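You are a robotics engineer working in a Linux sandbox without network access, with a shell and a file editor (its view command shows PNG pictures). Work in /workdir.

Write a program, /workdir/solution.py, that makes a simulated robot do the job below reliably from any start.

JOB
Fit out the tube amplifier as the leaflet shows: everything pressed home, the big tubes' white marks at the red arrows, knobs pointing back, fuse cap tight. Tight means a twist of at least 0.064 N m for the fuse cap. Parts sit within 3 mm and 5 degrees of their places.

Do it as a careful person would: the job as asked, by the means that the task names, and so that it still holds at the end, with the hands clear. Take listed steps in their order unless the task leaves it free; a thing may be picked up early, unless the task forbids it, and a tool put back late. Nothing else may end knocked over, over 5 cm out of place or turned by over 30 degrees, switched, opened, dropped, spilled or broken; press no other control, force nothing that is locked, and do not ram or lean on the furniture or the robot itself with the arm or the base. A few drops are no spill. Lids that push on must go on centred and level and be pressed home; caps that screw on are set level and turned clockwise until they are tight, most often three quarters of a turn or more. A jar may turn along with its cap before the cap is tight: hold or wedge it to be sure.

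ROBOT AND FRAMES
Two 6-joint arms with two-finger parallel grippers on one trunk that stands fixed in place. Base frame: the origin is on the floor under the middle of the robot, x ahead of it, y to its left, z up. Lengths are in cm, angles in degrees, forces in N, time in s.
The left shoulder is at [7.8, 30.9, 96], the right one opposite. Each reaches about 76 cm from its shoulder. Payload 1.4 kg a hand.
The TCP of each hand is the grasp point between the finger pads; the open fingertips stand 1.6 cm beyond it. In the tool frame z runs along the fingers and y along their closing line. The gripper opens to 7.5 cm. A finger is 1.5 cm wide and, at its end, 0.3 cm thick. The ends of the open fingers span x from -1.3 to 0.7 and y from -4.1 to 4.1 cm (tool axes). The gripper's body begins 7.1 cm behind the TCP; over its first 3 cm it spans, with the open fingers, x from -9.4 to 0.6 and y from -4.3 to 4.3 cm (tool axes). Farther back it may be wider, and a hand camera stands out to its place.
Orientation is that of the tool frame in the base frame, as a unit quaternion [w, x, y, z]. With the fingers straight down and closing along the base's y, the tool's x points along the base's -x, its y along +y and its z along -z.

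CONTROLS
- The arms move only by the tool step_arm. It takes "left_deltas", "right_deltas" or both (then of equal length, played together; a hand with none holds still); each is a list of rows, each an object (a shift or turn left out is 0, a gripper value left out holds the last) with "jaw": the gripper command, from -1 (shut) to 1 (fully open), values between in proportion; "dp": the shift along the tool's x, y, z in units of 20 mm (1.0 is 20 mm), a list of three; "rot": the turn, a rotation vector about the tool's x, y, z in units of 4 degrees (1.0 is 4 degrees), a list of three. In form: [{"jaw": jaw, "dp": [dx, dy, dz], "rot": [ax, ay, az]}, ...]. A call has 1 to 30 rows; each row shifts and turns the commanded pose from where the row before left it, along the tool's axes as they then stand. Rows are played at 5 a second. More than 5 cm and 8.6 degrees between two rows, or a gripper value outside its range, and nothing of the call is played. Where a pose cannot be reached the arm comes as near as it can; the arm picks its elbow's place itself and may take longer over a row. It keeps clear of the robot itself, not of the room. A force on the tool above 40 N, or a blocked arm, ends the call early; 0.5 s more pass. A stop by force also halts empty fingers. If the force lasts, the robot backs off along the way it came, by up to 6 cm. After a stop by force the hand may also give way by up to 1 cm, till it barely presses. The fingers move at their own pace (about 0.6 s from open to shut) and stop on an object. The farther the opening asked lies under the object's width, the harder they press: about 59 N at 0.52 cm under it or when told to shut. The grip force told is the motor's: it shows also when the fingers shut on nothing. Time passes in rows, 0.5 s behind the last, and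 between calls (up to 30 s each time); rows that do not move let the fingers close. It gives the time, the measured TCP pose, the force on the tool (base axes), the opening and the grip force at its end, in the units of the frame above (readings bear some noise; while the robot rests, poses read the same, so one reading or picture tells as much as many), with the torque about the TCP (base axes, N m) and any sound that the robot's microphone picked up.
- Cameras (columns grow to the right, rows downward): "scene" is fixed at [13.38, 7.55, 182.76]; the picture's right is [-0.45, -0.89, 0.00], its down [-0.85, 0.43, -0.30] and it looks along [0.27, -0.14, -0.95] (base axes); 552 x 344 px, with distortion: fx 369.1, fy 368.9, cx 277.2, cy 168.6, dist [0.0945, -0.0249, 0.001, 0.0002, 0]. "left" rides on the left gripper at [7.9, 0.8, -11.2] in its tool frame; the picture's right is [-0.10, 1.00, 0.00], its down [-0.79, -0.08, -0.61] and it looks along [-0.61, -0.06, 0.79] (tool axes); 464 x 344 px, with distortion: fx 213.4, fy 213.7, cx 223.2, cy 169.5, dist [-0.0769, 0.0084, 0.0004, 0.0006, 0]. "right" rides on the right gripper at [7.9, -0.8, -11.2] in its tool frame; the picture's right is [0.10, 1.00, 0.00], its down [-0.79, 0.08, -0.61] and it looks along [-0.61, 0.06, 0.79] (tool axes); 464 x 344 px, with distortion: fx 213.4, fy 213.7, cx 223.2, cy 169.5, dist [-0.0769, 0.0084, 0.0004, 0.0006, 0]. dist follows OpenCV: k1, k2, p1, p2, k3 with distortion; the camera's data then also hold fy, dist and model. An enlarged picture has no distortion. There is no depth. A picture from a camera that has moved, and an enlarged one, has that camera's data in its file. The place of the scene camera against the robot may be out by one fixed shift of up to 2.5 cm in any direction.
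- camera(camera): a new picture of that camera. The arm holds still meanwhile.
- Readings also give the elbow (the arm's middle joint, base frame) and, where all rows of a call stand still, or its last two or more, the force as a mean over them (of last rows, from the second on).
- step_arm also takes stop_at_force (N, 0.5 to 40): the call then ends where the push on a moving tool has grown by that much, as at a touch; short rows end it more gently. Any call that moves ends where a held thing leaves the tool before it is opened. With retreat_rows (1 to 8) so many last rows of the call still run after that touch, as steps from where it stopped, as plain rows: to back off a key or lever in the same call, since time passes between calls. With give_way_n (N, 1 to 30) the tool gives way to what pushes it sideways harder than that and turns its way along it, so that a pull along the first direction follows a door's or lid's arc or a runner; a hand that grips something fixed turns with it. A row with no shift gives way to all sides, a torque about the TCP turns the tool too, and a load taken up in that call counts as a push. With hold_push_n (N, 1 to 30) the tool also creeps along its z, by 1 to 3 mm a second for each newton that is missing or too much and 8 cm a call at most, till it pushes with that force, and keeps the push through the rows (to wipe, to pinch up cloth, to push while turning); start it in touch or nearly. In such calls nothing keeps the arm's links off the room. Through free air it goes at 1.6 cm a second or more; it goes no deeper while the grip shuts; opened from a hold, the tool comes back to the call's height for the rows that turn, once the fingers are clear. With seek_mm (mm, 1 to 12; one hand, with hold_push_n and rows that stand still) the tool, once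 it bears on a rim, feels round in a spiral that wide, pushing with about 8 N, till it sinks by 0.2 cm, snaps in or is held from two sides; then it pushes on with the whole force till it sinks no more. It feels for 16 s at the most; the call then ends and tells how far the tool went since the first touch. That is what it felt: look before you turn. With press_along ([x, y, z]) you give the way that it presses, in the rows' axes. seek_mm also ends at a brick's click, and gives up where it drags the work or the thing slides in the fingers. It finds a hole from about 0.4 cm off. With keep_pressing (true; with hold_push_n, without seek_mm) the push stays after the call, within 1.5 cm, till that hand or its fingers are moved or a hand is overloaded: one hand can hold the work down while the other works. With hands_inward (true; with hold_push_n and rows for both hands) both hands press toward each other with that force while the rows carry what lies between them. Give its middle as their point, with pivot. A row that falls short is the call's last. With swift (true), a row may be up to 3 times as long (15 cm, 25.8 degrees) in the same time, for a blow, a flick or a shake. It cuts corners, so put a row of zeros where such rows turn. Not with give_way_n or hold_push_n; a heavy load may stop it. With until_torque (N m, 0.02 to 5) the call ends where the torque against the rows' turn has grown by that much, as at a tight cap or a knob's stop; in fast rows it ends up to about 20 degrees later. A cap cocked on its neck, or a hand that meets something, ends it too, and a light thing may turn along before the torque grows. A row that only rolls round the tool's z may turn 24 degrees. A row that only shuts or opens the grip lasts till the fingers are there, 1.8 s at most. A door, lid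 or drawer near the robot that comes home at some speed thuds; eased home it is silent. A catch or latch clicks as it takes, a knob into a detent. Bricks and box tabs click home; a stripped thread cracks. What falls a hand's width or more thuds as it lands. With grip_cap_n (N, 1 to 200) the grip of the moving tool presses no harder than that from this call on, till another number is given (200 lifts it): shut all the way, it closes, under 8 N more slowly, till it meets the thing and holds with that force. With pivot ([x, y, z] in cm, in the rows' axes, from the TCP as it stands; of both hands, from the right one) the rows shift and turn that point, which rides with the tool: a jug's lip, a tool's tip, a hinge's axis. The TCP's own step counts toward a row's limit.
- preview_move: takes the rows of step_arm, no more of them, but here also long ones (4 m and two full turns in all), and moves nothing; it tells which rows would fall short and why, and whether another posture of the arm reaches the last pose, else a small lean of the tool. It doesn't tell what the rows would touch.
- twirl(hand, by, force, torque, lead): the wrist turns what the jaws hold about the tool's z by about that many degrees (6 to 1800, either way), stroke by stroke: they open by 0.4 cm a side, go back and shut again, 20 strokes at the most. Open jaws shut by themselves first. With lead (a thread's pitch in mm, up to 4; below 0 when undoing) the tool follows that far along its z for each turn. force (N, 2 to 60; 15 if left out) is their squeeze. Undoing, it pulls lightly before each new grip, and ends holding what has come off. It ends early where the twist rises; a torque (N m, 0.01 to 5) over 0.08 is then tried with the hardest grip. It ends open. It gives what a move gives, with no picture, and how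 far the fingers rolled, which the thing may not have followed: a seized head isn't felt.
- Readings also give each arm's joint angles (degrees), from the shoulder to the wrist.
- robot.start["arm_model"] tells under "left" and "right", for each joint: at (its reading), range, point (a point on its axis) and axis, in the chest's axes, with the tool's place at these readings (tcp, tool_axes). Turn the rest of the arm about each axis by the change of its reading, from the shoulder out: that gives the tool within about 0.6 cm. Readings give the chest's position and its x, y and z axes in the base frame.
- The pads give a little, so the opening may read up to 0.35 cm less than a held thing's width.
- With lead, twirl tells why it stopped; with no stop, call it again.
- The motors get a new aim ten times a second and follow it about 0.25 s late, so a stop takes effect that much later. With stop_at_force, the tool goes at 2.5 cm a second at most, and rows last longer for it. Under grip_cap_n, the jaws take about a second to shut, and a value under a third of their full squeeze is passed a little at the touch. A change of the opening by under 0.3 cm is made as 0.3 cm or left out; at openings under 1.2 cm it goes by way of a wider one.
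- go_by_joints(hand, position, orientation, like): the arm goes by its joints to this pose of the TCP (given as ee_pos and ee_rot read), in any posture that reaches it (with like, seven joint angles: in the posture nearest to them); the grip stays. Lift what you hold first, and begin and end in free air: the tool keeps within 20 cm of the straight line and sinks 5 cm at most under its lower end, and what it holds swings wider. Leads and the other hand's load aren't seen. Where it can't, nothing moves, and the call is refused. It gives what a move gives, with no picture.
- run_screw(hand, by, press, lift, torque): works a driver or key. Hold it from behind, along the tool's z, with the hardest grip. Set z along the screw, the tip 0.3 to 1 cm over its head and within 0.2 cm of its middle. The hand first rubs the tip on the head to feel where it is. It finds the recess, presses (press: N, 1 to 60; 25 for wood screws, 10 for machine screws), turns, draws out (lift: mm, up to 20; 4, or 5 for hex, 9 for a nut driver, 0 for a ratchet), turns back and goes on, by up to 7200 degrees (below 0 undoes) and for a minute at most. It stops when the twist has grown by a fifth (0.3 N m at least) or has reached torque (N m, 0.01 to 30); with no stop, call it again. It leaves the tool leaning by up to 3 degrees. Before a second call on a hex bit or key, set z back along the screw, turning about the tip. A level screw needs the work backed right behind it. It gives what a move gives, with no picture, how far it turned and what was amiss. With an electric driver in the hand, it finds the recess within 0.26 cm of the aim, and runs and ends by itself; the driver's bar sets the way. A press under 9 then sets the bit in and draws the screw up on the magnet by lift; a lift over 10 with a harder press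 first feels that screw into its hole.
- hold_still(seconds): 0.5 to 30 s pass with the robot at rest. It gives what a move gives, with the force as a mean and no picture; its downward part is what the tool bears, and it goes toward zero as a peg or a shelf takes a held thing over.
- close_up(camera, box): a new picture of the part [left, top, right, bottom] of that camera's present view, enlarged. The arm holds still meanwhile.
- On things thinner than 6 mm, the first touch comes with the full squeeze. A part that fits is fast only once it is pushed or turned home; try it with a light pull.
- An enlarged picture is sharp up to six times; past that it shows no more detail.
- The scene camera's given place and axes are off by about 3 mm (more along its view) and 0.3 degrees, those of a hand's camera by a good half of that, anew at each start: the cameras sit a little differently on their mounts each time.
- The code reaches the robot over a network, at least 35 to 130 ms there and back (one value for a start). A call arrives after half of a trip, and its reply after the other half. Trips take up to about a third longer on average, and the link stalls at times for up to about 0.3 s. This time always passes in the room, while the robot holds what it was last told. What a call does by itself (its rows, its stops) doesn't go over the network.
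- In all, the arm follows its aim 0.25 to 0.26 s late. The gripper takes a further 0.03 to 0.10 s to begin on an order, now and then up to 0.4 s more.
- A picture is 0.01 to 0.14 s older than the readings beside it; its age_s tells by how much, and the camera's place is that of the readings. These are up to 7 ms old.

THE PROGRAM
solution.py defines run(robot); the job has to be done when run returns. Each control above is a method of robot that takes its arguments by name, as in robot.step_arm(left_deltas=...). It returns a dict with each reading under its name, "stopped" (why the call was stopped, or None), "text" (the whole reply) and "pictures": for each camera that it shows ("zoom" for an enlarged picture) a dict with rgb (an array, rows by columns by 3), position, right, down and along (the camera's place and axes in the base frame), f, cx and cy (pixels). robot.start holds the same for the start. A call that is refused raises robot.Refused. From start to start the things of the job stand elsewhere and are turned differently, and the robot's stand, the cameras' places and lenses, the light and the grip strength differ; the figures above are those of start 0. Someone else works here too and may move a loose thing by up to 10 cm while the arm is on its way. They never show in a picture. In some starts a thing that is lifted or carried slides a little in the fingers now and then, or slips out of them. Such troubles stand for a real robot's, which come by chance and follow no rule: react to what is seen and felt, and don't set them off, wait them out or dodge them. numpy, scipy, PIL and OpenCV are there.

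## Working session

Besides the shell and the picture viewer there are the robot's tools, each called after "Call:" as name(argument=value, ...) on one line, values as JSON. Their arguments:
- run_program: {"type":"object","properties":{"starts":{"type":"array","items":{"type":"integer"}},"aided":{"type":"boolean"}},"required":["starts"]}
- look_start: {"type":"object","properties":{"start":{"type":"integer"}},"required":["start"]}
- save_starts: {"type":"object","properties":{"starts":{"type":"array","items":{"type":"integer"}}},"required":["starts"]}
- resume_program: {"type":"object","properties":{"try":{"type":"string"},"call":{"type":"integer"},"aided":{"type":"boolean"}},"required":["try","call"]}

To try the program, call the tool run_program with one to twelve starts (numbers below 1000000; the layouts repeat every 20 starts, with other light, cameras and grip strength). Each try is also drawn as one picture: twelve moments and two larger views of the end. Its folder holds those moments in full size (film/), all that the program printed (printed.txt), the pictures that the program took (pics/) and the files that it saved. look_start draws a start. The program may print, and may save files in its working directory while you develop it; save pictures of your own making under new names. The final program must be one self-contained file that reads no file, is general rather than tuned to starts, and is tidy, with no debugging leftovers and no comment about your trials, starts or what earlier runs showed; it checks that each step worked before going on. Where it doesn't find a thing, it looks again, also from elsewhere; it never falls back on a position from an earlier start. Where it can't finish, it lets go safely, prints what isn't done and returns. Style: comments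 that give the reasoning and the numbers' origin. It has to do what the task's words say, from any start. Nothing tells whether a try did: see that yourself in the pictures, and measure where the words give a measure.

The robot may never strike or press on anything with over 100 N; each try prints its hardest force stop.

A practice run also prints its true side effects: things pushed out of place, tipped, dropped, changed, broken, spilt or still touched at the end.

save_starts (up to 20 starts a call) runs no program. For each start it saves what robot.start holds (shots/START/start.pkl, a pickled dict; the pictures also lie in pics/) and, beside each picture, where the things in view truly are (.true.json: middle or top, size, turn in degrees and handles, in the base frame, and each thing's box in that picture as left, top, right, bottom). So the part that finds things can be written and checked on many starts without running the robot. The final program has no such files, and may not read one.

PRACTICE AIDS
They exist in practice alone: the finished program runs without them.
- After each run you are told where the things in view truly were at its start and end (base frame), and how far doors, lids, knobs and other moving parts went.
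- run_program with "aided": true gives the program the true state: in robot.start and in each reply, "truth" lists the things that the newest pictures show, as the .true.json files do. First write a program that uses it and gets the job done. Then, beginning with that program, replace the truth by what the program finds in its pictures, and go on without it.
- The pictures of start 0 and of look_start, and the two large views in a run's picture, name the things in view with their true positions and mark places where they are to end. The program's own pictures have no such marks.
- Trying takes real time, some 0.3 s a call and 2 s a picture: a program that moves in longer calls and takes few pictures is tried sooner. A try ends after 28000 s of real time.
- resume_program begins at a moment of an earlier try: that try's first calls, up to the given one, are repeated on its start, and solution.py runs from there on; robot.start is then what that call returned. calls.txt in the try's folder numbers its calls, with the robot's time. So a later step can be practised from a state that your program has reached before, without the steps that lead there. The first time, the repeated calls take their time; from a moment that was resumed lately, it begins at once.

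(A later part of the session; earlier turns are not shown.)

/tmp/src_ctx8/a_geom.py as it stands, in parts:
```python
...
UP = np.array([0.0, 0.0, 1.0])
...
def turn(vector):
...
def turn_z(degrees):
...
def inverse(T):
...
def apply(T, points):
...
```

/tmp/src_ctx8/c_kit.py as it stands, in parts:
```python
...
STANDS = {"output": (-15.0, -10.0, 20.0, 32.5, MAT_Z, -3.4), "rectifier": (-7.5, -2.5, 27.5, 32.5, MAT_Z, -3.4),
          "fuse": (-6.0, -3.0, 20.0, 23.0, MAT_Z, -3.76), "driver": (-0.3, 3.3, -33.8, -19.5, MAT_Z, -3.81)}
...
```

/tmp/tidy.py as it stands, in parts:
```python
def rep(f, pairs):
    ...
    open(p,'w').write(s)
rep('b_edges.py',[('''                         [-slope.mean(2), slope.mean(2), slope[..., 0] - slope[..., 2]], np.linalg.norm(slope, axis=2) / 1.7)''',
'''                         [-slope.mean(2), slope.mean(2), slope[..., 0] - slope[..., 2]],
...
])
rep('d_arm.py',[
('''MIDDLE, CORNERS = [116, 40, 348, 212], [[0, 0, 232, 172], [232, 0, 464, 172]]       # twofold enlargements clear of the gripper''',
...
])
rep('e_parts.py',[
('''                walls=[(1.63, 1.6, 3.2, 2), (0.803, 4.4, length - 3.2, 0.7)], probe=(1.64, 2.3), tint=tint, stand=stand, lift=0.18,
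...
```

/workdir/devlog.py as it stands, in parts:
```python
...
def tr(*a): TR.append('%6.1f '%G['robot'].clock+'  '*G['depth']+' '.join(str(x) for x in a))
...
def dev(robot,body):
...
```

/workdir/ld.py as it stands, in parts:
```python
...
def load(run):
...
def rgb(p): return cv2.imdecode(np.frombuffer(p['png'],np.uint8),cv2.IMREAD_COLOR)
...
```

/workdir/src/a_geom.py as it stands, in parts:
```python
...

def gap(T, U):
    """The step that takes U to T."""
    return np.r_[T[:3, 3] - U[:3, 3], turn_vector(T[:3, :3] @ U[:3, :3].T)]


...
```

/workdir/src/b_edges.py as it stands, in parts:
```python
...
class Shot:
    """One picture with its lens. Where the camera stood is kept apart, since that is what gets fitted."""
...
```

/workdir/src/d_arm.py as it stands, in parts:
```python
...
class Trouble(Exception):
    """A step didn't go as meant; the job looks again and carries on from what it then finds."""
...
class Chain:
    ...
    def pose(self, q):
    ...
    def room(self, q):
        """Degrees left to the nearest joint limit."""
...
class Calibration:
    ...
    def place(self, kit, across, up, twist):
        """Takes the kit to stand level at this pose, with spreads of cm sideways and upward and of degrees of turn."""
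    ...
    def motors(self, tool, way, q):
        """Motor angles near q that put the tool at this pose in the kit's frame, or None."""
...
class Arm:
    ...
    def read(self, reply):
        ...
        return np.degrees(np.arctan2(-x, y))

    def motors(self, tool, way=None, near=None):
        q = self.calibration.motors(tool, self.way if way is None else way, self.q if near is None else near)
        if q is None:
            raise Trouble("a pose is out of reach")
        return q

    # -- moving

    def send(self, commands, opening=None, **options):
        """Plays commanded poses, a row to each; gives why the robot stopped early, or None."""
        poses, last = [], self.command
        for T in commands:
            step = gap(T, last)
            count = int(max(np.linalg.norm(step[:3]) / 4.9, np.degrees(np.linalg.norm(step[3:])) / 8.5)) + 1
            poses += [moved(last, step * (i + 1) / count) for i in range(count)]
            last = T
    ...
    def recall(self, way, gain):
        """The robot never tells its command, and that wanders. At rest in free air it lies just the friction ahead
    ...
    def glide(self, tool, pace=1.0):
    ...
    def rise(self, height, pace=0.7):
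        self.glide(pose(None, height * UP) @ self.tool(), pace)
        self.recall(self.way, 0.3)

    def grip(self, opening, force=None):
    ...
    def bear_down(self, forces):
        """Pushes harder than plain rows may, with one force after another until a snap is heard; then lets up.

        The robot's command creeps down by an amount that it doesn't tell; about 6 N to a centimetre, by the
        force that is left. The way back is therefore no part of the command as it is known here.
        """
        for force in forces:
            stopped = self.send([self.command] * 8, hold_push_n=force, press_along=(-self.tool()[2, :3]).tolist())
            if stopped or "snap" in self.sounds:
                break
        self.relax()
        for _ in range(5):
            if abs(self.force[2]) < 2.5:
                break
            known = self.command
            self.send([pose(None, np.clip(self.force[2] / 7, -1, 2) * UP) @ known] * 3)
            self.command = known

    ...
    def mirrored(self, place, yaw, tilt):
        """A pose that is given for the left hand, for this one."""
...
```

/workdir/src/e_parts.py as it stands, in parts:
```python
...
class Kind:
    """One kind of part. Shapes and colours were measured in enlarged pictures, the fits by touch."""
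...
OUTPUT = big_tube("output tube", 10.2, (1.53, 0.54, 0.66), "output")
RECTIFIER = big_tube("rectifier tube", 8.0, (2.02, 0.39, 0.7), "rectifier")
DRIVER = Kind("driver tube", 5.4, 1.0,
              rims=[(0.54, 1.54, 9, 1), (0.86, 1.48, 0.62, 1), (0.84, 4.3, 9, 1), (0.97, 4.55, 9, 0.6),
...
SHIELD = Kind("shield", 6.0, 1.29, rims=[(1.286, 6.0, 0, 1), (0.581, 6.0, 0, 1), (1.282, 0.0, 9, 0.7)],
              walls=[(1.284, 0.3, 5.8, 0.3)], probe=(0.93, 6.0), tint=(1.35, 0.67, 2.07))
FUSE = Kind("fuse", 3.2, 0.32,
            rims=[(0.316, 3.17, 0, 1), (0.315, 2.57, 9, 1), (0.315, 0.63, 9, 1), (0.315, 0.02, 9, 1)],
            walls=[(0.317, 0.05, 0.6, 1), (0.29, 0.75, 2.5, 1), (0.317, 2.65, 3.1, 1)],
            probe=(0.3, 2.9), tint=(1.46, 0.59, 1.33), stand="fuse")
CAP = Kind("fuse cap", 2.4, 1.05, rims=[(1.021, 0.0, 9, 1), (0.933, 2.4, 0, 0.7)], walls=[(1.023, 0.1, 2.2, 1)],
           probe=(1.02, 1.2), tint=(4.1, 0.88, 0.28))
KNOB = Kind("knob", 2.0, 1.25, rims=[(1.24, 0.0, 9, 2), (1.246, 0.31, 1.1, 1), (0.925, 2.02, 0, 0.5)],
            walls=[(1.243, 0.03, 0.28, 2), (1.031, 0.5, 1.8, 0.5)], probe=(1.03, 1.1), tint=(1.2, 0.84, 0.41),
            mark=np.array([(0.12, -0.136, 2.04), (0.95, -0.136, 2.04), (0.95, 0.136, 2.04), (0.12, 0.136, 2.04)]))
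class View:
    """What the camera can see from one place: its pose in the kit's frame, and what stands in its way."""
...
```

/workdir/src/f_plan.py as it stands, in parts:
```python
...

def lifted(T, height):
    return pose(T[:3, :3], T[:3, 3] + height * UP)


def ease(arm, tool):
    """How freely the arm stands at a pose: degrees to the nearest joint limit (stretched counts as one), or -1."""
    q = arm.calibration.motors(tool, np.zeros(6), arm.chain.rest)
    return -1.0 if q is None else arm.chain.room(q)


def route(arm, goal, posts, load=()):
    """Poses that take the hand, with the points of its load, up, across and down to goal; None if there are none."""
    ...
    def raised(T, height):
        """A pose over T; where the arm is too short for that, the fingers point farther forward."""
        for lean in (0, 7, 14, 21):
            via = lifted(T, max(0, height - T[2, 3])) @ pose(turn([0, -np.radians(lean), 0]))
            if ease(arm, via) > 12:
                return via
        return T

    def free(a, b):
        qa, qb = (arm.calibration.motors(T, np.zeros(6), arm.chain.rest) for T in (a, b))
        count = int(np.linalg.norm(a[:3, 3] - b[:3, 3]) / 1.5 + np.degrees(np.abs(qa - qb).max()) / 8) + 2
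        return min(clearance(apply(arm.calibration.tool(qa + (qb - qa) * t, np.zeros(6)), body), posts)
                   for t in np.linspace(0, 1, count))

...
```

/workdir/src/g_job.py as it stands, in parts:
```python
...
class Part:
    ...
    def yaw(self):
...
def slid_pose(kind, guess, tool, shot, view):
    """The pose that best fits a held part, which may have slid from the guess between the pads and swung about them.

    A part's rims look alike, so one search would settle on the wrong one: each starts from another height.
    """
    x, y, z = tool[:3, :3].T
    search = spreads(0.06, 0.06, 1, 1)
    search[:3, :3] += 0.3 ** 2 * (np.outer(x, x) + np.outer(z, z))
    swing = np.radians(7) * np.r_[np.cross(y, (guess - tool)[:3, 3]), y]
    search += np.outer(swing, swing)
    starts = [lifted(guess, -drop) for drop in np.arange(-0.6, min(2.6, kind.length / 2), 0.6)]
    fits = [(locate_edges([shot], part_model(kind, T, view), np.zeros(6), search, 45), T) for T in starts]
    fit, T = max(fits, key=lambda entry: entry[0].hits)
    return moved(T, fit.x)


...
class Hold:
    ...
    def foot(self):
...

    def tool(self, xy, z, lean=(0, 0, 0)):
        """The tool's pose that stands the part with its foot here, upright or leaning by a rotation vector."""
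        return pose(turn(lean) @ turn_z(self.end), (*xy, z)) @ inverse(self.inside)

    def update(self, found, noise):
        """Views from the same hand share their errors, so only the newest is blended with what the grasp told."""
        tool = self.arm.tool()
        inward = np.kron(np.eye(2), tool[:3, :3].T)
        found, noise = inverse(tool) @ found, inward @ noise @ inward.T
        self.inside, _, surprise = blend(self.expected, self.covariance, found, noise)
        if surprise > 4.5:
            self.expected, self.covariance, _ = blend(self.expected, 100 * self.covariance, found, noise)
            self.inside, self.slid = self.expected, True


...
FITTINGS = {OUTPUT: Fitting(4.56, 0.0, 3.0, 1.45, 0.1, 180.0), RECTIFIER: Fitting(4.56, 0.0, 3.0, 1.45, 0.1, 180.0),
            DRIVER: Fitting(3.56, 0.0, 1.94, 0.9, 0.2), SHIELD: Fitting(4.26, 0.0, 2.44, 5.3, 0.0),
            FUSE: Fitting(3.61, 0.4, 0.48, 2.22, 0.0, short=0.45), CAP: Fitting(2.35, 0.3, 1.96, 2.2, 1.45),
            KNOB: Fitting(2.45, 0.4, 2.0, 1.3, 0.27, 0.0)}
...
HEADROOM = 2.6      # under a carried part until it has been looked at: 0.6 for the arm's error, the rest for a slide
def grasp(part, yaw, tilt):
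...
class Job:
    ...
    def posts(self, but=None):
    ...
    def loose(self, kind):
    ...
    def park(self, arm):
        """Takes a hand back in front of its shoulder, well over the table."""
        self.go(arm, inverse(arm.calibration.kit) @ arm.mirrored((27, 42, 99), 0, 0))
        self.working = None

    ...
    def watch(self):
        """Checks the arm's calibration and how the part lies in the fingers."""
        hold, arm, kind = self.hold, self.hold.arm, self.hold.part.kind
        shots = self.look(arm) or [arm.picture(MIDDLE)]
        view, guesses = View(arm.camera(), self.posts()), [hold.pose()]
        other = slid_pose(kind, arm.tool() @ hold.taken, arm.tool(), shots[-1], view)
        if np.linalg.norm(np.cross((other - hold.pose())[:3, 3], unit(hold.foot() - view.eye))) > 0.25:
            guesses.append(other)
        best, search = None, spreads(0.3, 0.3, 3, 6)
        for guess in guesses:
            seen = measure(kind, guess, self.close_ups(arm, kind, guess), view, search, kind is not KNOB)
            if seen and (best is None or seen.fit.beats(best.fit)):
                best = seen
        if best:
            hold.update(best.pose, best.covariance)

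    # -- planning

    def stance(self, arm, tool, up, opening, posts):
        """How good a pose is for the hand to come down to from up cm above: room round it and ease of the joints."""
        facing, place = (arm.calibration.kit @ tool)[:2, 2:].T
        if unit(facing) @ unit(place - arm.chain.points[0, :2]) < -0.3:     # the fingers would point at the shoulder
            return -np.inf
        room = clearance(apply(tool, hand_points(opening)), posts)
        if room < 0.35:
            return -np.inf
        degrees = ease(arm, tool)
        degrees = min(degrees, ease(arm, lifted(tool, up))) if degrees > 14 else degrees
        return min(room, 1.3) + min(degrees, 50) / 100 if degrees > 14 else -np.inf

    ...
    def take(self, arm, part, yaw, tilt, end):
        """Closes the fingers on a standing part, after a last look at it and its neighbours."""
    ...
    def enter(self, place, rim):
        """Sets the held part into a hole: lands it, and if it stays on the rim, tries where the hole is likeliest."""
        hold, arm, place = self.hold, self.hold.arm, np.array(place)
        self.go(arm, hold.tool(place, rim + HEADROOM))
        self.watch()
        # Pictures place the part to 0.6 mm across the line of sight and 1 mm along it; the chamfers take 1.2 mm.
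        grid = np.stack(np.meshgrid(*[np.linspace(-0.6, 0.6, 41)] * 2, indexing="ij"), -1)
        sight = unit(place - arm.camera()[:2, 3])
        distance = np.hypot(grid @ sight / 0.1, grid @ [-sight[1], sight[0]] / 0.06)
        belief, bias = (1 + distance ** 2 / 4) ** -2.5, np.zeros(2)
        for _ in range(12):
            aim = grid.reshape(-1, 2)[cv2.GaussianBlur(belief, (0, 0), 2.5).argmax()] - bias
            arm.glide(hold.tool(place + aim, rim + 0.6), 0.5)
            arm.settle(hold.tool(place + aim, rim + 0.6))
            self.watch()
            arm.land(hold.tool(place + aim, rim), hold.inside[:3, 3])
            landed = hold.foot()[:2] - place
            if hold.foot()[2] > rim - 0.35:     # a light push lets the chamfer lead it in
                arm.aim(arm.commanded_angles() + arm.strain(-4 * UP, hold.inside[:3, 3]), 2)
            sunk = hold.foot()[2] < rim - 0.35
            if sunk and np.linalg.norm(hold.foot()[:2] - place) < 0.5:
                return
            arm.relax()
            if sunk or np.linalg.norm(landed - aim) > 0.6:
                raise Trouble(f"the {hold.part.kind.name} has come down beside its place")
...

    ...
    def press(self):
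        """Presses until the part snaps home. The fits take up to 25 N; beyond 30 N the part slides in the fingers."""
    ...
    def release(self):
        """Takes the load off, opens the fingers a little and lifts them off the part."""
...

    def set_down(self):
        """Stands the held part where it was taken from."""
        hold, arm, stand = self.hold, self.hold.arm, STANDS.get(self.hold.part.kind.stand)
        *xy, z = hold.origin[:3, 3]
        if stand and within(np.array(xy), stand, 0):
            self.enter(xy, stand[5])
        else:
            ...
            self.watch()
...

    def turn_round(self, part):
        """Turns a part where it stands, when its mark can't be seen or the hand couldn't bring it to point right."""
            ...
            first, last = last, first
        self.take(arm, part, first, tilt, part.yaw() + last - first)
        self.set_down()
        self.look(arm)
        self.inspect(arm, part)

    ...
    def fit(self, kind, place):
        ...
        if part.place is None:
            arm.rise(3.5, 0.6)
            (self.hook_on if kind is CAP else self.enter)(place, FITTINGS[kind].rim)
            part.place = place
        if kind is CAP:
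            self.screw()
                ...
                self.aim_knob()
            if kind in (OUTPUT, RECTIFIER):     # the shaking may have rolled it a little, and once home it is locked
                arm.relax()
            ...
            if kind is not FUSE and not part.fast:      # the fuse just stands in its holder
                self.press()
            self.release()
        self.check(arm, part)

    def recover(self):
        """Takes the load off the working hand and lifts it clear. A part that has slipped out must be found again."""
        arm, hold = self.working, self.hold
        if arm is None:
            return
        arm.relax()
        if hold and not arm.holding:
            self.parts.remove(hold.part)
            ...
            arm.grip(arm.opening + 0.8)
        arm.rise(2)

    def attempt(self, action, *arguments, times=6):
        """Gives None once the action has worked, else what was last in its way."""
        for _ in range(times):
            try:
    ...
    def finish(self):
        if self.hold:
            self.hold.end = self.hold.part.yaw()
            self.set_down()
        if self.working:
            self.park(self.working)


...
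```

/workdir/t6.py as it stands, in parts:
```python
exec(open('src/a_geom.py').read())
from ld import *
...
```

```bash
cd /workdir && python3 - <<'E'
from ld import load
import numpy as np
np.set_printoptions(precision=1,suppress=True,linewidth=200)
L=load('032_start32')
for n,k,o in L:
    if n=='step_arm' and (717<o['clock']<729 or o['clock']>733):
        t=[x for x in o['truth'] if x['name']=='fuse cap'] if isinstance(o.get('truth'),list) else []
        R=k['left_deltas']
        print(o['clock'],len(R),np.sum([r['dp'] for r in R],0)*2,np.sum([r['rot'] for r in R],0)*4,o['left_ee_pos'],o['left_joint angles'],o['left_wrist_force'],[(x['centre'],x['tilt']) for x in t],(o['stopped'] or '')[:17])
print([o['text'][:300] for n,k,o in L if n=='step_arm' and o['clock']==723.3])
E
```

```text
718.4 8 [-0.1 -0.1  1.6] [-1.1 29.3 -1. ] [51.97, 12.79, 84.27] [20.5, 70.7, 0.0, 24.2, 81.6, 85.6, -16.9] [3.3, -1.3, -1.1] [([52.6, 12.5, 84.3], 5)] 
721.6 13 [2.7 0.  1.4] [ 1.1  6.6 -0.8] [52.6, 12.86, 84.43] [20.3, 72.4, 0.0, 20.4, 82.6, 86.1, -17.1] [1.0, -0.6, 3.1] [([52.6, 12.5, 83.7], 6)] 
723.3 5 [-3.1  0.4 -1.6] [-1.7 -8.   0.8] [53.43, 12.38, 85.55] [20.5, 72.7, 0.0, 17.1, 82.9, 86.0, -17.1] [-0.3, 0.7, -0.2] [([52.7, 12.5, 83.8], 6)] 
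725.0 5 [-1.1  0.1 -1. ] [-0.7 -2.7  0.4] [54.2, 12.04, 87.27] [20.6, 71.7, 0.0, 15.1, 82.8, 85.9, -17.1] [-1.3, 1.0, 1.5] [([52.8, 12.4, 84.0], 7)] 
726.7 5 [-1.1  0.2 -1.6] [-0.8 -3.   0.3] [54.34, 12.0, 88.0] [20.5, 70.8, 0.0, 15.0, 82.7, 85.8, -17.1] [-0.4, -0.1, 1.6] [([54.5, 11.7, 86.9], 2)] 
728.3 5 [-0.3  0.1 -0.7] [-0.2 -0.9  0. ] [54.46, 11.92, 88.22] [20.5, 71.0, 0.0, 14.1, 83.0, 85.8, -17.1] [-0.5, -0.3, 0.2] [([54.9, 11.6, 87.4], 2)] 
733.4 5 [0. 0. 0.] [ 0. -0.  0.] [54.49, 11.89, 88.3] [20.6, 71.1, 0.0, 13.9, 83.1, 85.8, -17.1] [0.2, -0.2, -0.6] [([54.9, 11.6, 87.5], 2)] 
739.6 15 [ 7.6 13.7  5. ] [ 3.2 -4.3 -1.2] [57.79, 24.12, 86.52] [2.5, 73.0, 0.0, 14.8, 82.1, 69.4, -32.9] [-1.6, 0.2, -1.5] [([56.7, 24.1, 83.8], 11)] stopped in row 12
741.3 5 [-0.  0. -0.] [0.1 0.  0.1] [56.43, 24.22, 84.95] [2.5, 72.5, 0.0, 19.7, 82.0, 69.4, -32.9] [-12.6, 1.1, -3.5] [([56.8, 24.1, 83.8], 11)] 
743.4 5 [0.8 1.9 6.6] [-7.2  2.9  2.1] [55.12, 24.55, 78.6] [3.0, 81.0, 0.0, 17.3, 82.0, 72.3, -32.2] [-5.4, 0.5, 11.6] [([54.5, 24.7, 76.8], 13)] stopped in row 4 
744.1 5 [ 0. -0.  0.] [-0. -0. -0.] [54.14, 24.66, 77.82] [3.0, 81.2, 0.0, 19.1, 82.5, 72.3, -32.2] [-20.0, 1.7, 11.8] [([54.5, 24.7, 76.8], 13)] stopped in row 1 
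747.5 10 [-4.2  1.1 -1. ] [-11.   -9.1   6.8] [54.06, 24.64, 77.83] [2.9, 80.3, 0.0, 21.0, 81.6, 72.0, -31.9] [-24.5, 2.0, 14.0] [([54.5, 24.6, 76.8], 14)] stopped in row 1 
748.8 5 [-0.  0.  0.] [-0.  0.  0.] [54.05, 24.62, 77.84] [2.6, 80.4, 0.0, 20.9, 81.7, 71.2, -31.8] [-24.9, 1.7, 14.7] [([54.5, 24.7, 76.8], 14)] stopped in row 1 
['clock: 723.3\nleft_ee_pos: [53.43, 12.38, 85.55]\nleft_ee_rot: [0.063, 0.323, 0.944, -0.037]\nleft_wrist_force: [-0.3, 0.7, -0.2]\nleft_moment: [-0.02, -0.04, 0.0]\nleft_gripper_width: 1.97\nleft_gripper_force: 53.9\nleft_joint angles: [20.5, 72.7, 0.0, 17.1, 82.9, 86.0, -17.1]\nleft_elbow: [31.49, 20.49, 1']
```

View /workdir/v/a.png

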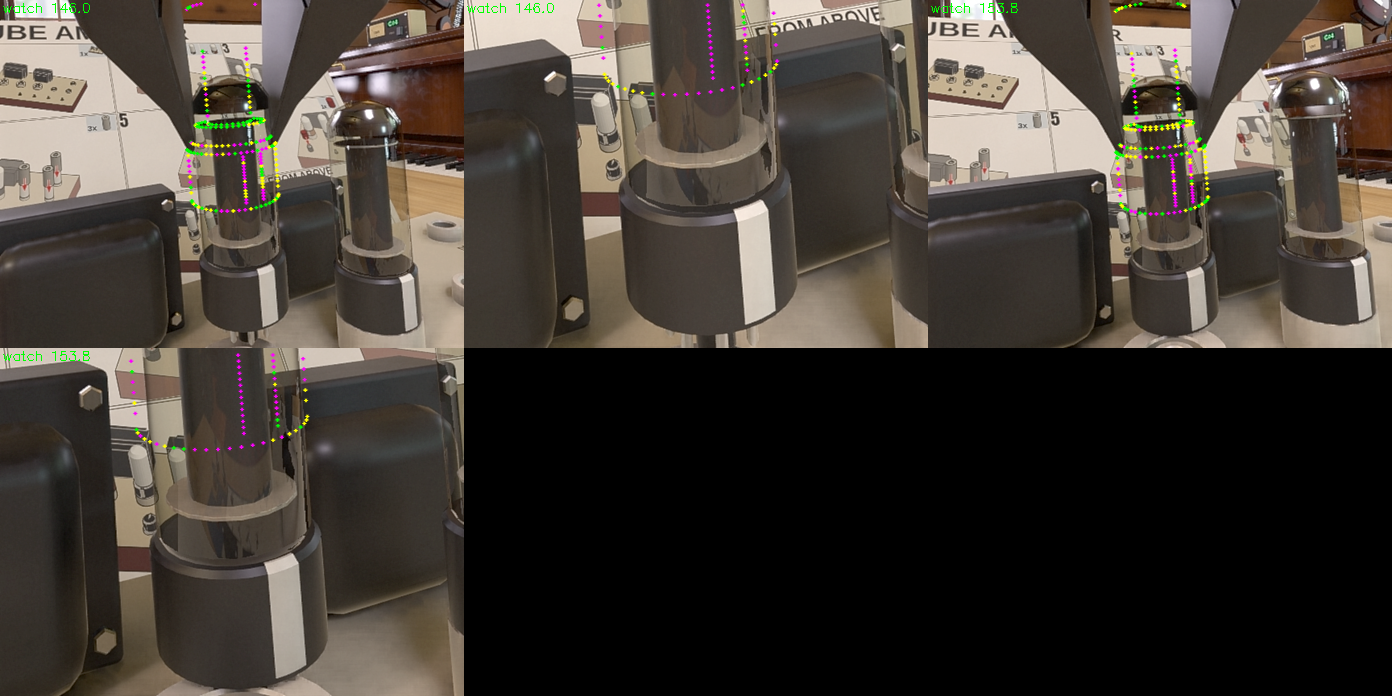

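```bash
cd /workdir && cat t40.py; cat t42.py; ls -la /tmp/watch.pkl; nproc
```

```text
"""collects all watch notes of the aided runs with truth"""
import pickle,os,numpy as np
from ld import *
TN={'output tube':'output tube','rectifier tube':'rectifier tube','driver tube':'driver tube','shield':'tube shield','fuse':'cartridge fuse','fuse cap':'fuse cap','knob':'pointer knob'}
LEN={'output tube':10.2,'rectifier tube':8,'driver tube':5.4,'shield':6,'fuse':3.2,'fuse cap':2.4,'knob':2}
D=[]
for r in sorted(os.listdir('runs')):
    if r[:3] not in('024','025','026','031'): continue
    L=load(r); truth=[]; cur=[]; first=None; look=None
    for j,(n,k,o) in enumerate(L):
        if isinstance(o.get('truth'),list): truth=o['truth']
        if n in('camera','close_up'): cur.append((k.get('box'),list(o['pictures'].values())[0]))
        if n=='note' and k['tag']=='look': look=cur[-2:]; cur=[]
        if n=='note' and k['tag'] in('watch','inspect'):
            c=k['pose'][:3,3]+k['pose'][:3,2]*LEN[k['kind']]/2+[58,0,80.36]
            t=min([t for t in truth if t['name']==TN[k['kind']]],key=lambda t:np.linalg.norm(t['centre']-c),default=None)
            if t and np.linalg.norm(t['centre']-c)<3.5 and (k['tag']=='watch' or k['kind']=='driver tube' and k['ok']): D.append(dict(run=r,**k,mid=look[-1][1] if k['tag']=='watch' else None,pics=[p for _,p in cur],truth=t))
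            cur=[]
pickle.dump(D,open('/tmp/watch.pkl','wb')); print(len(D))
"""t42.py kind variant.. : in-hand test on logged pictures"""
import sys,pickle,numpy as np,cv2,glob,time
from ld import rgb
from multiprocessing import Pool
SRC=''.join(open(f).read() for f in sorted(glob.glob('src/[a-z]_*.py')))
np.set_printoptions(precision=2,suppress=True,linewidth=200)
D=[d for d in pickle.load(open('/tmp/watch.pkl','rb')) if d['tag']=='watch' and d['kind']==sys.argv[1] and d['run']!='025_start26']
def variant(v):
    s=SRC
    if 'h' in v: s=s.replace("key=lambda entry: entry[0].share","key=lambda entry: entry[0].hits").replace("key=lambda fit: fit.share","key=lambda fit: fit.hits")
    if 'p' in v: s=s.replace("    edges = joined(pieces).placed(","    if kind is DRIVER: pieces[0].look=np.full(len(pieces[0]),LIGHTER); n=len(kind.rims); pieces[n].look=np.full(len(pieces[n]),DARKER); pieces[n+1].look=np.full(len(pieces[n]),LIGHTER)\n    edges = joined(pieces).placed(")
    if 'q' in v: s=s.replace('    edges = joined(pieces).placed(','    if kind is DRIVER:\n        for i,l in((0,LIGHTER),(1,DARKER),(2,LIGHTER),(3,DARKER),(4,LIGHTER)): pieces[i].look=np.where(pieces[i].points[:,0]>0,l,STEP)\n    edges = joined(pieces).placed(')
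    g={}; exec(s,g); K=g['DRIVER']
    if 't' in v: K.rims.append((0.68,5.2,9,1))
    if 'g' in v: K.rims.append((0.97,4.55,9,.6))
    if 'm' in v: K.rims[2]=(0.84,4.3,9,1); K.rims[1]=(0.86,1.48,.62,1); K.rims[0]=(.54,1.54,9,1)
    if 'w' in v: K.walls.append((1.0,1.0,2.2,.5))
    if 'l' in v: K.walls[0]=(0.547,1.7,3.9,1)
    return g
def test(v):
    g=variant(v); globals().update({k:x for k,x in g.items() if k[0]!='_'}); kind={k.name:k for k in FITTINGS}[sys.argv[1]]
    rng=np.random.default_rng(0); A=[];B=[];C=[];S=[]; t0=time.time()
    for d in D[::int(len(D)/70)+1]+[d for d in D if (d['run'],round(d['clock'])) in(('031_start118',375),('031_start132',319))]:
        T,tool=d['pose'],d['tool']; view=View(d['camera'],d['posts']); mid=Shot(dict(d['mid'],rgb=rgb(d['mid']))); n=2 if kind.length>7 else 1
        if (d['run'],round(d['clock']))==('031_start118',375): T=lifted(T,2.8); T[:2,3]+=.14
        if (d['run'],round(d['clock']))==('031_start132',319): c=apply(T,[0,0,2.7])-[.17,.15,-.05]; T=pose(None,c-2.7*UP)
        shots=[Shot(dict(p,rgb=rgb(p))) for p in d['pics'][:n]]
        A.append(np.linalg.norm(gap(slid_pose(kind,T,tool,mid,view),T)[:3]))
        drop=rng.uniform(.3,1.8 if kind.length>4 else .8); G=lifted(tool@pose(turn([0,np.radians(rng.normal(0,6)),0]))@inverse(tool)@T,drop)
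        B.append(np.linalg.norm(gap(slid_pose(kind,G,tool,mid,view),T)[:3]))
        G=moved(T,np.r_[tool[:3,:3]@rng.normal(0,[.1,.15,.1]),np.radians(rng.normal(0,1.5,3))]); seen=measure(kind,G,shots,view,spreads(.3,.3,3,6),False)
        if seen:
            e=apply(seen.pose,[0,0,kind.length/2])+[58,0,80.36]-d['truth']['centre']; u=unit(T[:3,3]+kind.length/2*UP-view.eye)
            C.append([np.linalg.norm(np.cross(e,u)),e@u,np.degrees(np.arccos(min(1,seen.pose[2,2])))-d['truth']['tilt']])
        else: C.append([9,9,99])
        S.append(seen.share if seen else 0)
    A,B,C=map(np.array,(A,B,C))
    return '%-7s n%d still %s slid %s | across %s along %s tilt %s share %s'%(v,len(A),A[A>.7],B[B>.7],np.percentile(C[:,0],[50,90,100]),np.percentile(C[:,1],[0,10,50,90,100]),np.percentile(C[:,2],[0,10,50,90,100]).round(1),np.percentile(S,[0,10,50]))
if __name__=='__main__':
    for o in Pool(2).imap(test,sys.argv[2:]): print(o,flush=True)
-rw-r--r-- 1 agent agent 506290506 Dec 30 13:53 /tmp/watch.pkl
2
```

```bash
cd /workdir && tail -14 runs/032_start118/trace.txt | cut -c1-140; grep -n "lifted\|ease(" src/*.py | cut -c1-60 | awk -F: '{print $1}' | uniq -c
```

```text
           ~^^^^^^^^
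  File "solution.py", line 1623, in enter
    self.go(arm, hold.tool(place, rim + HEADROOM))
    ~~~~~~~^^^^^^^^^^^^^^^^^^^^^^^^^^^^^^^^^^^^^^^
  File "solution.py", line 1389, in go
    way = route(arm, tool, self.posts(), hull(self.hold.part.kind, self.hold.inside) if self.hold else ())
  File "solution.py", line 1190, in route
    room = free(over_start, over_goal)
  File "solution.py", line 1178, in free
    count = int(np.linalg.norm(a[:3, 3] - b[:3, 3]) / 1.5 + np.degrees(np.abs(qa - qb).max()) / 8) + 2
                                                                              ~~~^~~~
TypeError: unsupported operand type(s) for -: 'float' and 'NoneType'

 457.8 END calls 392 pics 235 cpu 64
      4 src/f_plan.py
     12 src/g_job.py
```

```bash
cd /workdir && python3 - <<'E'
import pickle,glob,numpy as np
out=[]
for f in sorted(glob.glob('runs/03[12]_*/log.pkl')):
    L=pickle.load(open(f,'rb')); best=(99,)
    for n,k,o in L:
        if n=='step_arm':
            s='left' if 'left_deltas' in k else 'right'; R=np.array(L[0][2]['arm_model'][s]['range']); q=np.array(o[s+'_joint angles'])
            m=np.minimum(q-R[:,0],R[:,1]-q); m[2]=99; best=min(best,(round(float(m.min())),int(m.argmin()),round(o['clock'])))
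    out.append(f[7:-8].replace('_start',':')+str(best).replace(' ',''))
print(*out)
E
```

```text
1:114(10,4,14) 1:118(7,4,612) 1:132(2,4,14) 1:145(0,4,274) 1:26(13,4,875) 1:28(10,4,23) 1:32(1,4,15) 1:36(8,4,23) 1:37(10,4,239) 1:38(13,4,5) 2:118(8,4,8) 2:132(2,4,14) 2:28(10,4,23) 2:32(1,4,15) 2:39(9,4,229) 2:40(4,4,8) 2:41(10,4,24) 2:42(12,4,25) 2:43(8,4,870) 2:44(12,4,248)
```

```bash
cd /workdir && cat > /tmp/ed.py <<'E'
exec(open('/tmp/tidy.py').read().split("rep('b_edges.py'")[0])
rep('f_plan.py',[
('''def lifted(T, height):
    return pose(T[:3, :3], T[:3, 3] + height * UP)


def ease(arm, tool):
    """How freely the arm stands at a pose: degrees to the nearest joint limit (stretched counts as one), or -1."""
    q = arm.calibration.motors(tool, np.zeros(6), arm.chain.rest)
    return -1.0 if q is None else arm.chain.room(q)


''',''),
('if ease(arm, via) > 12:','if arm.ease(via) > 12:'),
('''        qa, qb = (arm.calibration.motors(T, np.zeros(6), arm.chain.rest) for T in (a, b))
''','''        qa, qb = (arm.q if T is start else arm.motors(T, np.zeros(6), arm.chain.rest) for T in (a, b))
'''),
])
rep('a_geom.py',[('''def gap(T, U):''','''def lifted(T, height):
    return pose(T[:3, :3], T[:3, 3] + height * UP)


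def gap(T, U):''')])
rep('d_arm.py',[
('''    # -- moving
''','''    def ease(self, tool):
        """How freely the arm stands at a pose: degrees to the nearest joint limit (stretched counts as one), or -1."""
        q = self.calibration.motors(tool, np.zeros(6), self.chain.rest)
        return -1.0 if q is None else self.chain.room(q)

    # -- moving
'''),
('''        self.glide(pose(None, height * UP) @ self.tool(), pace)
        self.recall(self.way, 0.3)
''','''        """Lifts the hand straight up, by less where that would take a joint to its limit."""
        for step in np.arange(height, 0.4, -0.5):
            if self.ease(lifted(self.tool(), step)) > 4:
                self.glide(lifted(self.tool(), step), pace)
                return self.recall(self.way, 0.3)
'''),
('self.send([pose(None, np.clip(self.force[2] / 7, -1, 2) * UP) @ known] * 3)','self.send([lifted(known, np.clip(self.force[2] / 7, -1, 2))] * 3)'),
])
rep('g_job.py',[
('''        degrees = ease(arm, tool)
        degrees = min(degrees, ease(arm, lifted(tool, up))) if degrees > 14 else degrees''','''        degrees = arm.ease(tool)
        degrees = min(degrees, arm.ease(lifted(tool, up))) if degrees > 14 else degrees'''),
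('''    A part's rims look alike, so one search would settle on the wrong one: each starts from another height.
''','''    A part's rims look alike, so one search would settle on the wrong one: each starts from another height, down
    to where the fingertips would lose its top.
'''),
('''np.arange(-0.6, min(2.6, kind.length / 2), 0.6)]''','''np.arange(-0.6, kind.length - FITTINGS[kind].grip + 1, 0.6)]'''),
('''    def tool(self, xy, z, lean=(0, 0, 0)):
        """The tool's pose that stands the part with its foot here, upright or leaning by a rotation vector."""
        return pose(turn(lean) @ turn_z(self.end), (*xy, z)) @ inverse(self.inside)
''','''    def shift(self):
        """How far the foot has moved against the fingers since they closed."""
        return np.linalg.norm((self.inside - self.taken)[:3, 3])

    def tool(self, xy, z, lean=(0, 0, 0)):
        """The tool's pose that stands the part with its foot here, upright or leaning by a rotation vector."""
        tool = pose(turn(lean) @ turn_z(self.end), (*xy, z)) @ inverse(self.inside)
        if self.slid and self.arm.ease(tool) < 10:
            raise Trouble(f"the {self.part.kind.name} has slid too far in the fingers for the arm to make up for it")
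        return tool
'''),
('arm.mirrored((27, 42, 99), 0, 0))','arm.mirrored((27, 42, 99), 0, 20))'),
('''        if best:
            hold.update(best.pose, best.covariance)
''','''        if best:
            hold.update(best.pose, best.covariance)
        elif kind is not FUSE:      # little shows of the fuse, and the grasp alone places it well enough
            raise Trouble(f"the {kind.name} can't be made out in the fingers")
'''),
('''            self.watch()
            aim = place + (0.05''','''            self.watch()
            if hold.slid:       # only the fingertips hold it, so it may swing in them
                raise Trouble("the fuse cap has shifted in the fingers")
            aim = place + (0.05'''),
('''    def set_down(self):
        """Stands the held part where it was taken from."""
        hold, arm, stand = self.hold, self.hold.arm, STANDS.get(self.hold.part.kind.stand)
        *xy, z = hold.origin[:3, 3]
''','''    def set_down(self, yaw):
        """Stands the held part where it was taken from, turned as near to this yaw as the hand has room for."""
        hold, arm, stand = self.hold, self.hold.arm, STANDS.get(self.hold.part.kind.stand)
        *xy, z = hold.origin[:3, 3]
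        ends = [end for end in yaw + np.array([0, -20, 20, -40, 40, -60, 60])
                if self.stance(arm, pose(turn_z(end), (*xy, z)) @ inverse(hold.inside), HEADROOM, arm.opening + 0.8,
                               self.posts()) > -np.inf]
        hold.end = ends[0] if ends else yaw
'''),
('''        self.take(arm, part, first, tilt, part.yaw() + last - first)
        self.set_down()
''','''        self.take(arm, part, first, tilt, part.yaw())
        self.set_down(part.yaw() + last - first)
'''),
('''            arm.rise(3.5, 0.6)
''','''            arm.rise(3.5, 0.6)
            if kind in BIG_TUBES:       # these are long enough to slide down by more than the room left under them
                self.watch()
'''),
('''            if kind in (OUTPUT, RECTIFIER):     # the shaking''','''            if kind in BIG_TUBES:       # the shaking'''),
('''                self.press()
            self.release()''','''                if self.hold.shift() > 2.5 and "snap" not in arm.sounds:
                    raise Trouble(f"the {kind.name} is held too high up to be pressed")
                self.press()
            self.release()'''),
('''        """Takes the load off the working hand and lifts it clear. A part that has slipped out must be found again."""
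''','''        """Takes the load off the working hand and lifts it clear.

        A part that has slipped out must be found again. One that is in its place is let go there, and one that
        has slid in the fingers is stood back, so that the next attempt takes it afresh.
        """
'''),
('''        arm.rise(2)

''','''        arm.rise(2)
        if self.hold and hold.slid:
            self.set_down(hold.part.yaw())

'''),
('''            self.hold.end = self.hold.part.yaw()
            self.set_down()
''','''            self.set_down(self.hold.part.yaw())
'''),
])
rep('e_parts.py',[('''DRIVER = Kind(''','''BIG_TUBES = (OUTPUT, RECTIFIER)
DRIVER = Kind(''')])
E
python3 /tmp/ed.py && awk 'length>120{printf "%s:%d:%d\n", FILENAME, FNR, length}' src/*.py
cat > t48.py <<'E'
import pickle,numpy as np,cv2,glob,time
from ld import *
exec(''.join(open(f).read() for f in sorted(glob.glob('src/[a-z]_*.py'))))
np.set_printoptions(precision=2,suppress=True,linewidth=200)
KN={k.name:k for k in FITTINGS}
def W(run):
    L=load(run); cur=[]; truth=[]
    for n,k,o in L:
        if isinstance(o.get('truth'),list): truth=o['truth']
        if n in('camera','close_up'): cur.append(list(o['pictures'].values())[0])
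        if n=='note' and k['tag']=='look': look=cur[-2:]; cur=[]
        if n=='note' and k['tag']=='watch': yield k,[Shot(dict(p,rgb=rgb(p))) for p in look],truth
def err(kind,T,truth):
    c=apply(T,[0,0,kind.length/2])+[58,0,80.36]; return min((c-t['centre'] for t in truth if t['name']==kind.name),key=np.linalg.norm)
first=None
for k,shots,truth in W('032_start118'):
    if k['clock']<140: continue
    if k['clock']>300: break
    if first is None: first=inverse(k['tool'])@k['pose']
    kind=KN[k['kind']]; print(k['clock'],*[err(kind,slid_pose(kind,k['tool']@first,k['tool'],s,View(k['camera'],k['posts'])),truth) for s in shots])
for r in('032_start28','032_start39','032_start40','032_start41','032_start42','032_start44'):
    E=[]; t=time.time()
    for k,shots,truth in W(r):
        kind=KN[k['kind']]
        if kind in BIG_TUBES: E.append(np.linalg.norm(err(kind,slid_pose(kind,k['pose'],k['tool'],shots[1],View(k['camera'],k['posts'])),truth)))
    print(r,np.array(E),round(time.time()-t))
E
OMP_NUM_THREADS=1 timeout 560 python3 t48.py
```

```text
146.0 [-0.12  0.03 -0.03] [-0.14  0.07  0.01]
153.8 [-0.09  0.09 -0.03] [-0.08  0.11 -0.01]
171.4 [-0.01  0.03 -0.03] [-0.09  0.08  0.04]
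178.5 [ 0.02 -0.03 -0.11] [ 0.   -0.01 -0.07]
192.2 [ 0.08  0.   -0.13] [ 0.02  0.02 -0.06]
205.6 [-0.04 -0.03 -0.12] [-0.07 -0.   -0.07]
219.0 [-0.01 -0.02 -0.07] [-0.05  0.01 -0.01]
232.2 [ 0.07 -0.02 -0.09] [ 0.02  0.01 -0.03]
245.7 [-0.03 -0.02 -0.05] [-0.06  0.02 -0.02]
261.5 [-0.06  0.03 -0.01] [-0.09  0.06  0.02]
268.8 [-0.07 -0.   -0.05] [-0.12  0.04 -0.01]
284.5 [ 0.04 -0.   -0.08] [-0.05  0.07  0.01]
291.8 [-0.01  0.04 -0.03] [-0.05  0.09  0.01]
032_start28 [0.18 0.22 0.17 0.48 0.31 0.21 0.16 0.1  0.11] 9
032_start39 [0.12 0.03 0.11 0.02 0.13 0.21 0.22 0.22 0.16] 9
032_start40 [0.18 0.13 0.13 0.12 0.1  0.26 0.19 0.23 0.14] 9
032_start41 [0.16 0.16 0.06 0.05 0.12 0.13 0.19 0.16 0.17] 9
032_start42 [0.13 0.06 0.13 0.07 0.07 0.14 0.19 0.17 0.14] 9
032_start44 [0.07 0.17 0.13 0.08 0.1  0.05 0.04 0.27 0.14 0.23 0.08] 11
```

```bash
cd /workdir && sed -i 's/blend(self.expected, 100 \* self.covariance, found, noise)/blend(self.expected, 400 * self.covariance, found, noise)/' src/g_job.py && cat > x8.py <<'E'
# forces the recovery paths
DONE=set()
def once(key):
    if key in DONE: return False
    DONE.add(key); tr('FORCE',key); return True
_take=Job.take
def take(j,arm,part,yaw,tilt,end):
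    k=part.kind
    if k is OUTPUT and part.place is None and once('high'):
        FITTINGS[k].grip+=3.6
        try: _take(j,arm,part,yaw,tilt,end)
        finally: FITTINGS[k].grip-=3.6
        h=j.hold; h.inside=h.expected=h.taken=inverse(arm.tool())@lifted(part.pose,3.6)
    elif k is CAP and part.place is None and once('swing'):
        _take(j,arm,part,yaw,tilt-18,end)
        h=j.hold; h.tilt=tilt; h.inside=h.expected=h.taken=inverse(grasp(part,yaw,tilt))@part.pose
    else: _take(j,arm,part,yaw,tilt,end)
Job.take=take
_watch=Job.watch
def watch(j):
    _watch(j); h=j.hold; k=h.part.kind
    if h.part.place is None and h.foot()[2]>0 and (k in(DRIVER,SHIELD,FUSE,KNOB) or k is OUTPUT and G['place'][1]>1) and once('back '+k.name):
        h.slid=True; raise Trouble('forced')
Job.watch=watch
_fit=Job.fit
def fit(j,kind,place):
    if (kind is RECTIFIER or kind is KNOB and place[1]<-10) and once('round '+kind.name):
        G.update(job=j,place=place); j.turn_round(j.loose(kind)[0])
    _fit(j,kind,place)
Job.fit=fit
_run=run
def run(robot): dev(robot,_run)
E
./build.sh x1.py && OMP_NUM_THREADS=1 timeout 550 python3 mock.py 2>&1 | tail -3; grep -c TROUBLE /tmp/mock/trace.txt; ./build.sh x8.py
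```

```text
All parts are home and the fuse cap is tight.
mock time 113.76875066757202
0
```

Call:
run_program(starts=[32,118,45,47], aided=true)

```text
start 32: the program ran to its end; ended at 674 s after 730 calls; force stops 0; side effects: none; picture: runs/033_start32/film.png
truly, at the start (base frame, cm): rectifier tube middle [53.0, 30.0, 79.6], turned -55.0 degrees; output tube middle [45.5, 22.5, 80.7], turned -140.0 degrees; output tube middle [45.5, 30.0, 80.7], turned -70.0 degrees; driver tube middle [59.5, -21.5, 78.6], turned -90.0 degrees; driver tube middle [59.5, -26.7, 78.6], turned -90.0 degrees; driver tube middle [59.5, -31.9, 78.6], turned -90.0 degrees; tube shield middle [52.0, -21.1, 78.4], turned -90.0 degrees; tube shield middle [52.0, -26.7, 78.4], turned -90.0 degrees; tube shield middle [52.0, -32.3, 78.4], turned -90.0 degrees; fuse cap middle [60.0, 24.0, 76.6], turned -90.0 degrees; pointer knob middle [43.7, -12.8, 76.4], turned -65.0 degrees; pointer knob middle [43.7, -18.6, 76.4], turned -130.0 degrees; pointer knob middle [43.7, -24.4, 76.4], turned -25.0 degrees; pointer knob middle [43.7, -30.2, 76.4], turned -105.0 degrees
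truly, at the end (base frame, cm): cartridge fuse middle [53.5, 21.5, 77.0], turned -90.0 degrees; rectifier tube middle [62.6, 38.7, 76.1], turned 38.0 degrees; output tube middle [58.0, 6.5, 85.6], turned -89.0 degrees; output tube middle [58.0, 0.0, 85.6], turned -90.0 degrees; driver tube middle [59.5, -21.5, 78.6], turned -90.0 degrees; driver tube middle [59.5, -26.7, 78.6], turned -90.0 degrees; driver tube middle [59.5, -31.9, 78.6], turned -90.0 degrees; tube shield middle [52.0, -21.1, 78.4], turned -90.0 degrees; tube shield middle [52.0, -26.7, 78.4], turned -90.0 degrees; tube shield middle [52.0, -32.3, 78.4], turned -90.0 degrees; fuse cap middle [60.0, 24.0, 76.6], turned -90.0 degrees; pointer knob middle [43.7, -12.8, 76.4], turned -65.0 degrees; pointer knob middle [43.7, -18.6, 76.4], turned -130.0 degrees; pointer knob middle [43.7, -24.4, 76.4], turned -25.0 degrees; pointer knob middle [43.7, -30.2, 76.4], turned -105.0 degrees
Stopped: no rectifier tube could be taken to its place. Not fitted: rectifier tube, driver tube, driver tube, driver tube, shield, shield, shield, fuse, fuse cap, knob, knob, knob, knob.

start 118: the program ran to its end; ended at 671 s after 704 calls; force stops 0; side effects: none; picture: runs/033_start118/film.png
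truly, at the start (base frame, cm): rectifier tube middle [53.0, 30.0, 79.6], turned -55.0 degrees; output tube middle [45.5, 22.5, 80.7], turned -140.0 degrees; output tube middle [45.5, 30.0, 80.7], turned -70.0 degrees; driver tube middle [59.5, -21.5, 78.6], turned -90.0 degrees; driver tube middle [59.5, -26.7, 78.6], turned -90.0 degrees; driver tube middle [59.5, -31.9, 78.6], turned -90.0 degrees; tube shield middle [52.0, -21.1, 78.4], turned -90.0 degrees; tube shield middle [52.0, -26.7, 78.4], turned -90.0 degrees; tube shield middle [52.0, -32.3, 78.4], turned -90.0 degrees; fuse cap middle [60.0, 24.0, 76.6], turned -90.0 degrees; pointer knob middle [43.7, -12.8, 76.4], turned -65.0 degrees; pointer knob middle [43.7, -18.6, 76.4], turned -130.0 degrees; pointer knob middle [43.7, -24.4, 76.4], turned -25.0 degrees
truly, at the end (base frame, cm): cartridge fuse middle [53.5, 21.5, 77.0], turned -90.0 degrees; rectifier tube middle [54.1, 25.0, 77.0], turned -106.0 degrees; output tube middle [58.0, 6.5, 85.6], turned -91.0 degrees; output tube middle [58.0, 0.0, 85.6], turned -90.0 degrees; driver tube middle [59.5, -31.9, 78.6], turned -90.0 degrees; tube shield middle [52.0, -21.1, 78.4], turned -90.0 degrees; tube shield middle [52.0, -26.7, 78.4], turned -90.0 degrees; tube shield middle [52.0, -32.3, 78.4], turned -90.0 degrees; fuse cap middle [60.1, 24.0, 76.6], turned -90.0 degrees; pointer knob middle [43.7, -12.8, 76.4], turned -65.0 degrees; pointer knob middle [43.7, -18.6, 76.4], turned -130.0 degrees; pointer knob middle [43.7, -24.4, 76.4], turned -25.0 degrees; pointer knob middle [43.7, -30.2, 76.4], turned -105.0 degrees
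Stopped: no rectifier tube could be taken to its place. Not fitted: rectifier tube, driver tube, driver tube, driver tube, shield, shield, shield, fuse, fuse cap, knob, knob, knob, knob.

start 45: the program ran to its end; ended at 1620 s after 1091 calls; force stops 0; side effects: none; picture: runs/033_start45/film.png
truly, at the start (base frame, cm): rectifier tube middle [53.0, 30.0, 79.6], turned -55.0 degrees; output tube middle [45.5, 22.5, 80.7], turned -140.0 degrees; output tube middle [45.5, 30.0, 80.7], turned -70.0 degrees; driver tube middle [59.5, -21.5, 78.6], turned -90.0 degrees; driver tube middle [59.5, -26.7, 78.6], turned -90.0 degrees; driver tube middle [59.5, -31.9, 78.6], turned -90.0 degrees; tube shield middle [52.0, -21.1, 78.4], turned -90.0 degrees; tube shield middle [52.0, -26.7, 78.4], turned -90.0 degrees; tube shield middle [52.0, -32.3, 78.4], turned -90.0 degrees; fuse cap middle [60.0, 24.0, 76.6], turned -90.0 degrees; pointer knob middle [43.7, -12.8, 76.4], turned -65.0 degrees; pointer knob middle [43.7, -18.6, 76.4], turned -130.0 degrees; pointer knob middle [43.7, -24.4, 76.4], turned -25.0 degrees
truly, at the end (base frame, cm): rectifier tube middle [58.1, 13.0, 84.5], turned -91.0 degrees; output tube middle [58.1, 6.5, 85.6], turned -90.0 degrees; output tube middle [58.1, 0.0, 85.6], turned -90.0 degrees; tube shield middle [58.1, -12.5, 83.4], turned -90.0 degrees; tube shield middle [58.1, -6.5, 83.4], turned -89.0 degrees; tube shield middle [64.1, -12.5, 83.4], turned -91.0 degrees; fuse cap middle [51.5, 13.0, 83.0], turned -91.0 degrees; pointer knob middle [51.5, -12.0, 81.7], turned -90.0 degrees; pointer knob middle [51.5, 4.5, 81.7], turned -90.0 degrees; pointer knob middle [51.5, -1.0, 81.7],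 turned -89.0 degrees; pointer knob middle [51.5, -6.5, 81.7], turned -89.0 degrees
All parts are home and the fuse cap is tight.

start 47: the program ran to its end; ended at 1607 s after 1104 calls; force stops 0; side effects: none; picture: runs/033_start47/film.png
truly, at the start (base frame, cm): rectifier tube middle [53.0, 30.0, 79.6], turned -55.0 degrees; output tube middle [45.5, 22.5, 80.7], turned -140.0 degrees; output tube middle [45.5, 30.0, 80.7], turned -70.0 degrees; driver tube middle [59.5, -21.5, 78.6], turned -90.0 degrees; driver tube middle [59.5, -26.7, 78.6], turned -90.0 degrees; driver tube middle [59.5, -31.9, 78.6], turned -90.0 degrees; tube shield middle [52.0, -21.1, 78.4], turned -90.0 degrees; tube shield middle [52.0, -26.7, 78.4], turned -90.0 degrees; tube shield middle [52.0, -32.3, 78.4], turned -90.0 degrees; fuse cap middle [60.0, 24.0, 76.6], turned -90.0 degrees; pointer knob middle [43.7, -12.8, 76.4], turned -65.0 degrees; pointer knob middle [43.7, -18.6, 76.4], turned -130.0 degrees; pointer knob middle [43.7, -24.4, 76.4], turned -25.0 degrees; pointer knob middle [43.7, -30.2, 76.4], turned -105.0 degrees
truly, at the end (base frame, cm): rectifier tube middle [58.1, 13.0, 84.5], turned -91.0 degrees; output tube middle [58.1, 6.5, 85.6], turned -91.0 degrees; output tube middle [58.1, 0.0, 85.6], turned -89.0 degrees; tube shield middle [58.1, -12.5, 83.4], turned -91.0 degrees; tube shield middle [58.1, -6.5, 83.4], turned -90.0 degrees; tube shield middle [64.1, -12.5, 83.4], turned -96.0 degrees; fuse cap middle [51.5, 13.0, 83.0], turned -90.0 degrees; pointer knob middle [51.5, -1.0, 81.7], turned -90.0 degrees; pointer knob middle [51.5, 4.5, 81.7], turned -90.0 degrees; pointer knob middle [51.5, -12.0,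 81.7], turned -90.0 degrees; pointer knob middle [51.5, -6.5, 81.7], turned -89.0 degrees
All parts are home and the fuse cap is tight.
```

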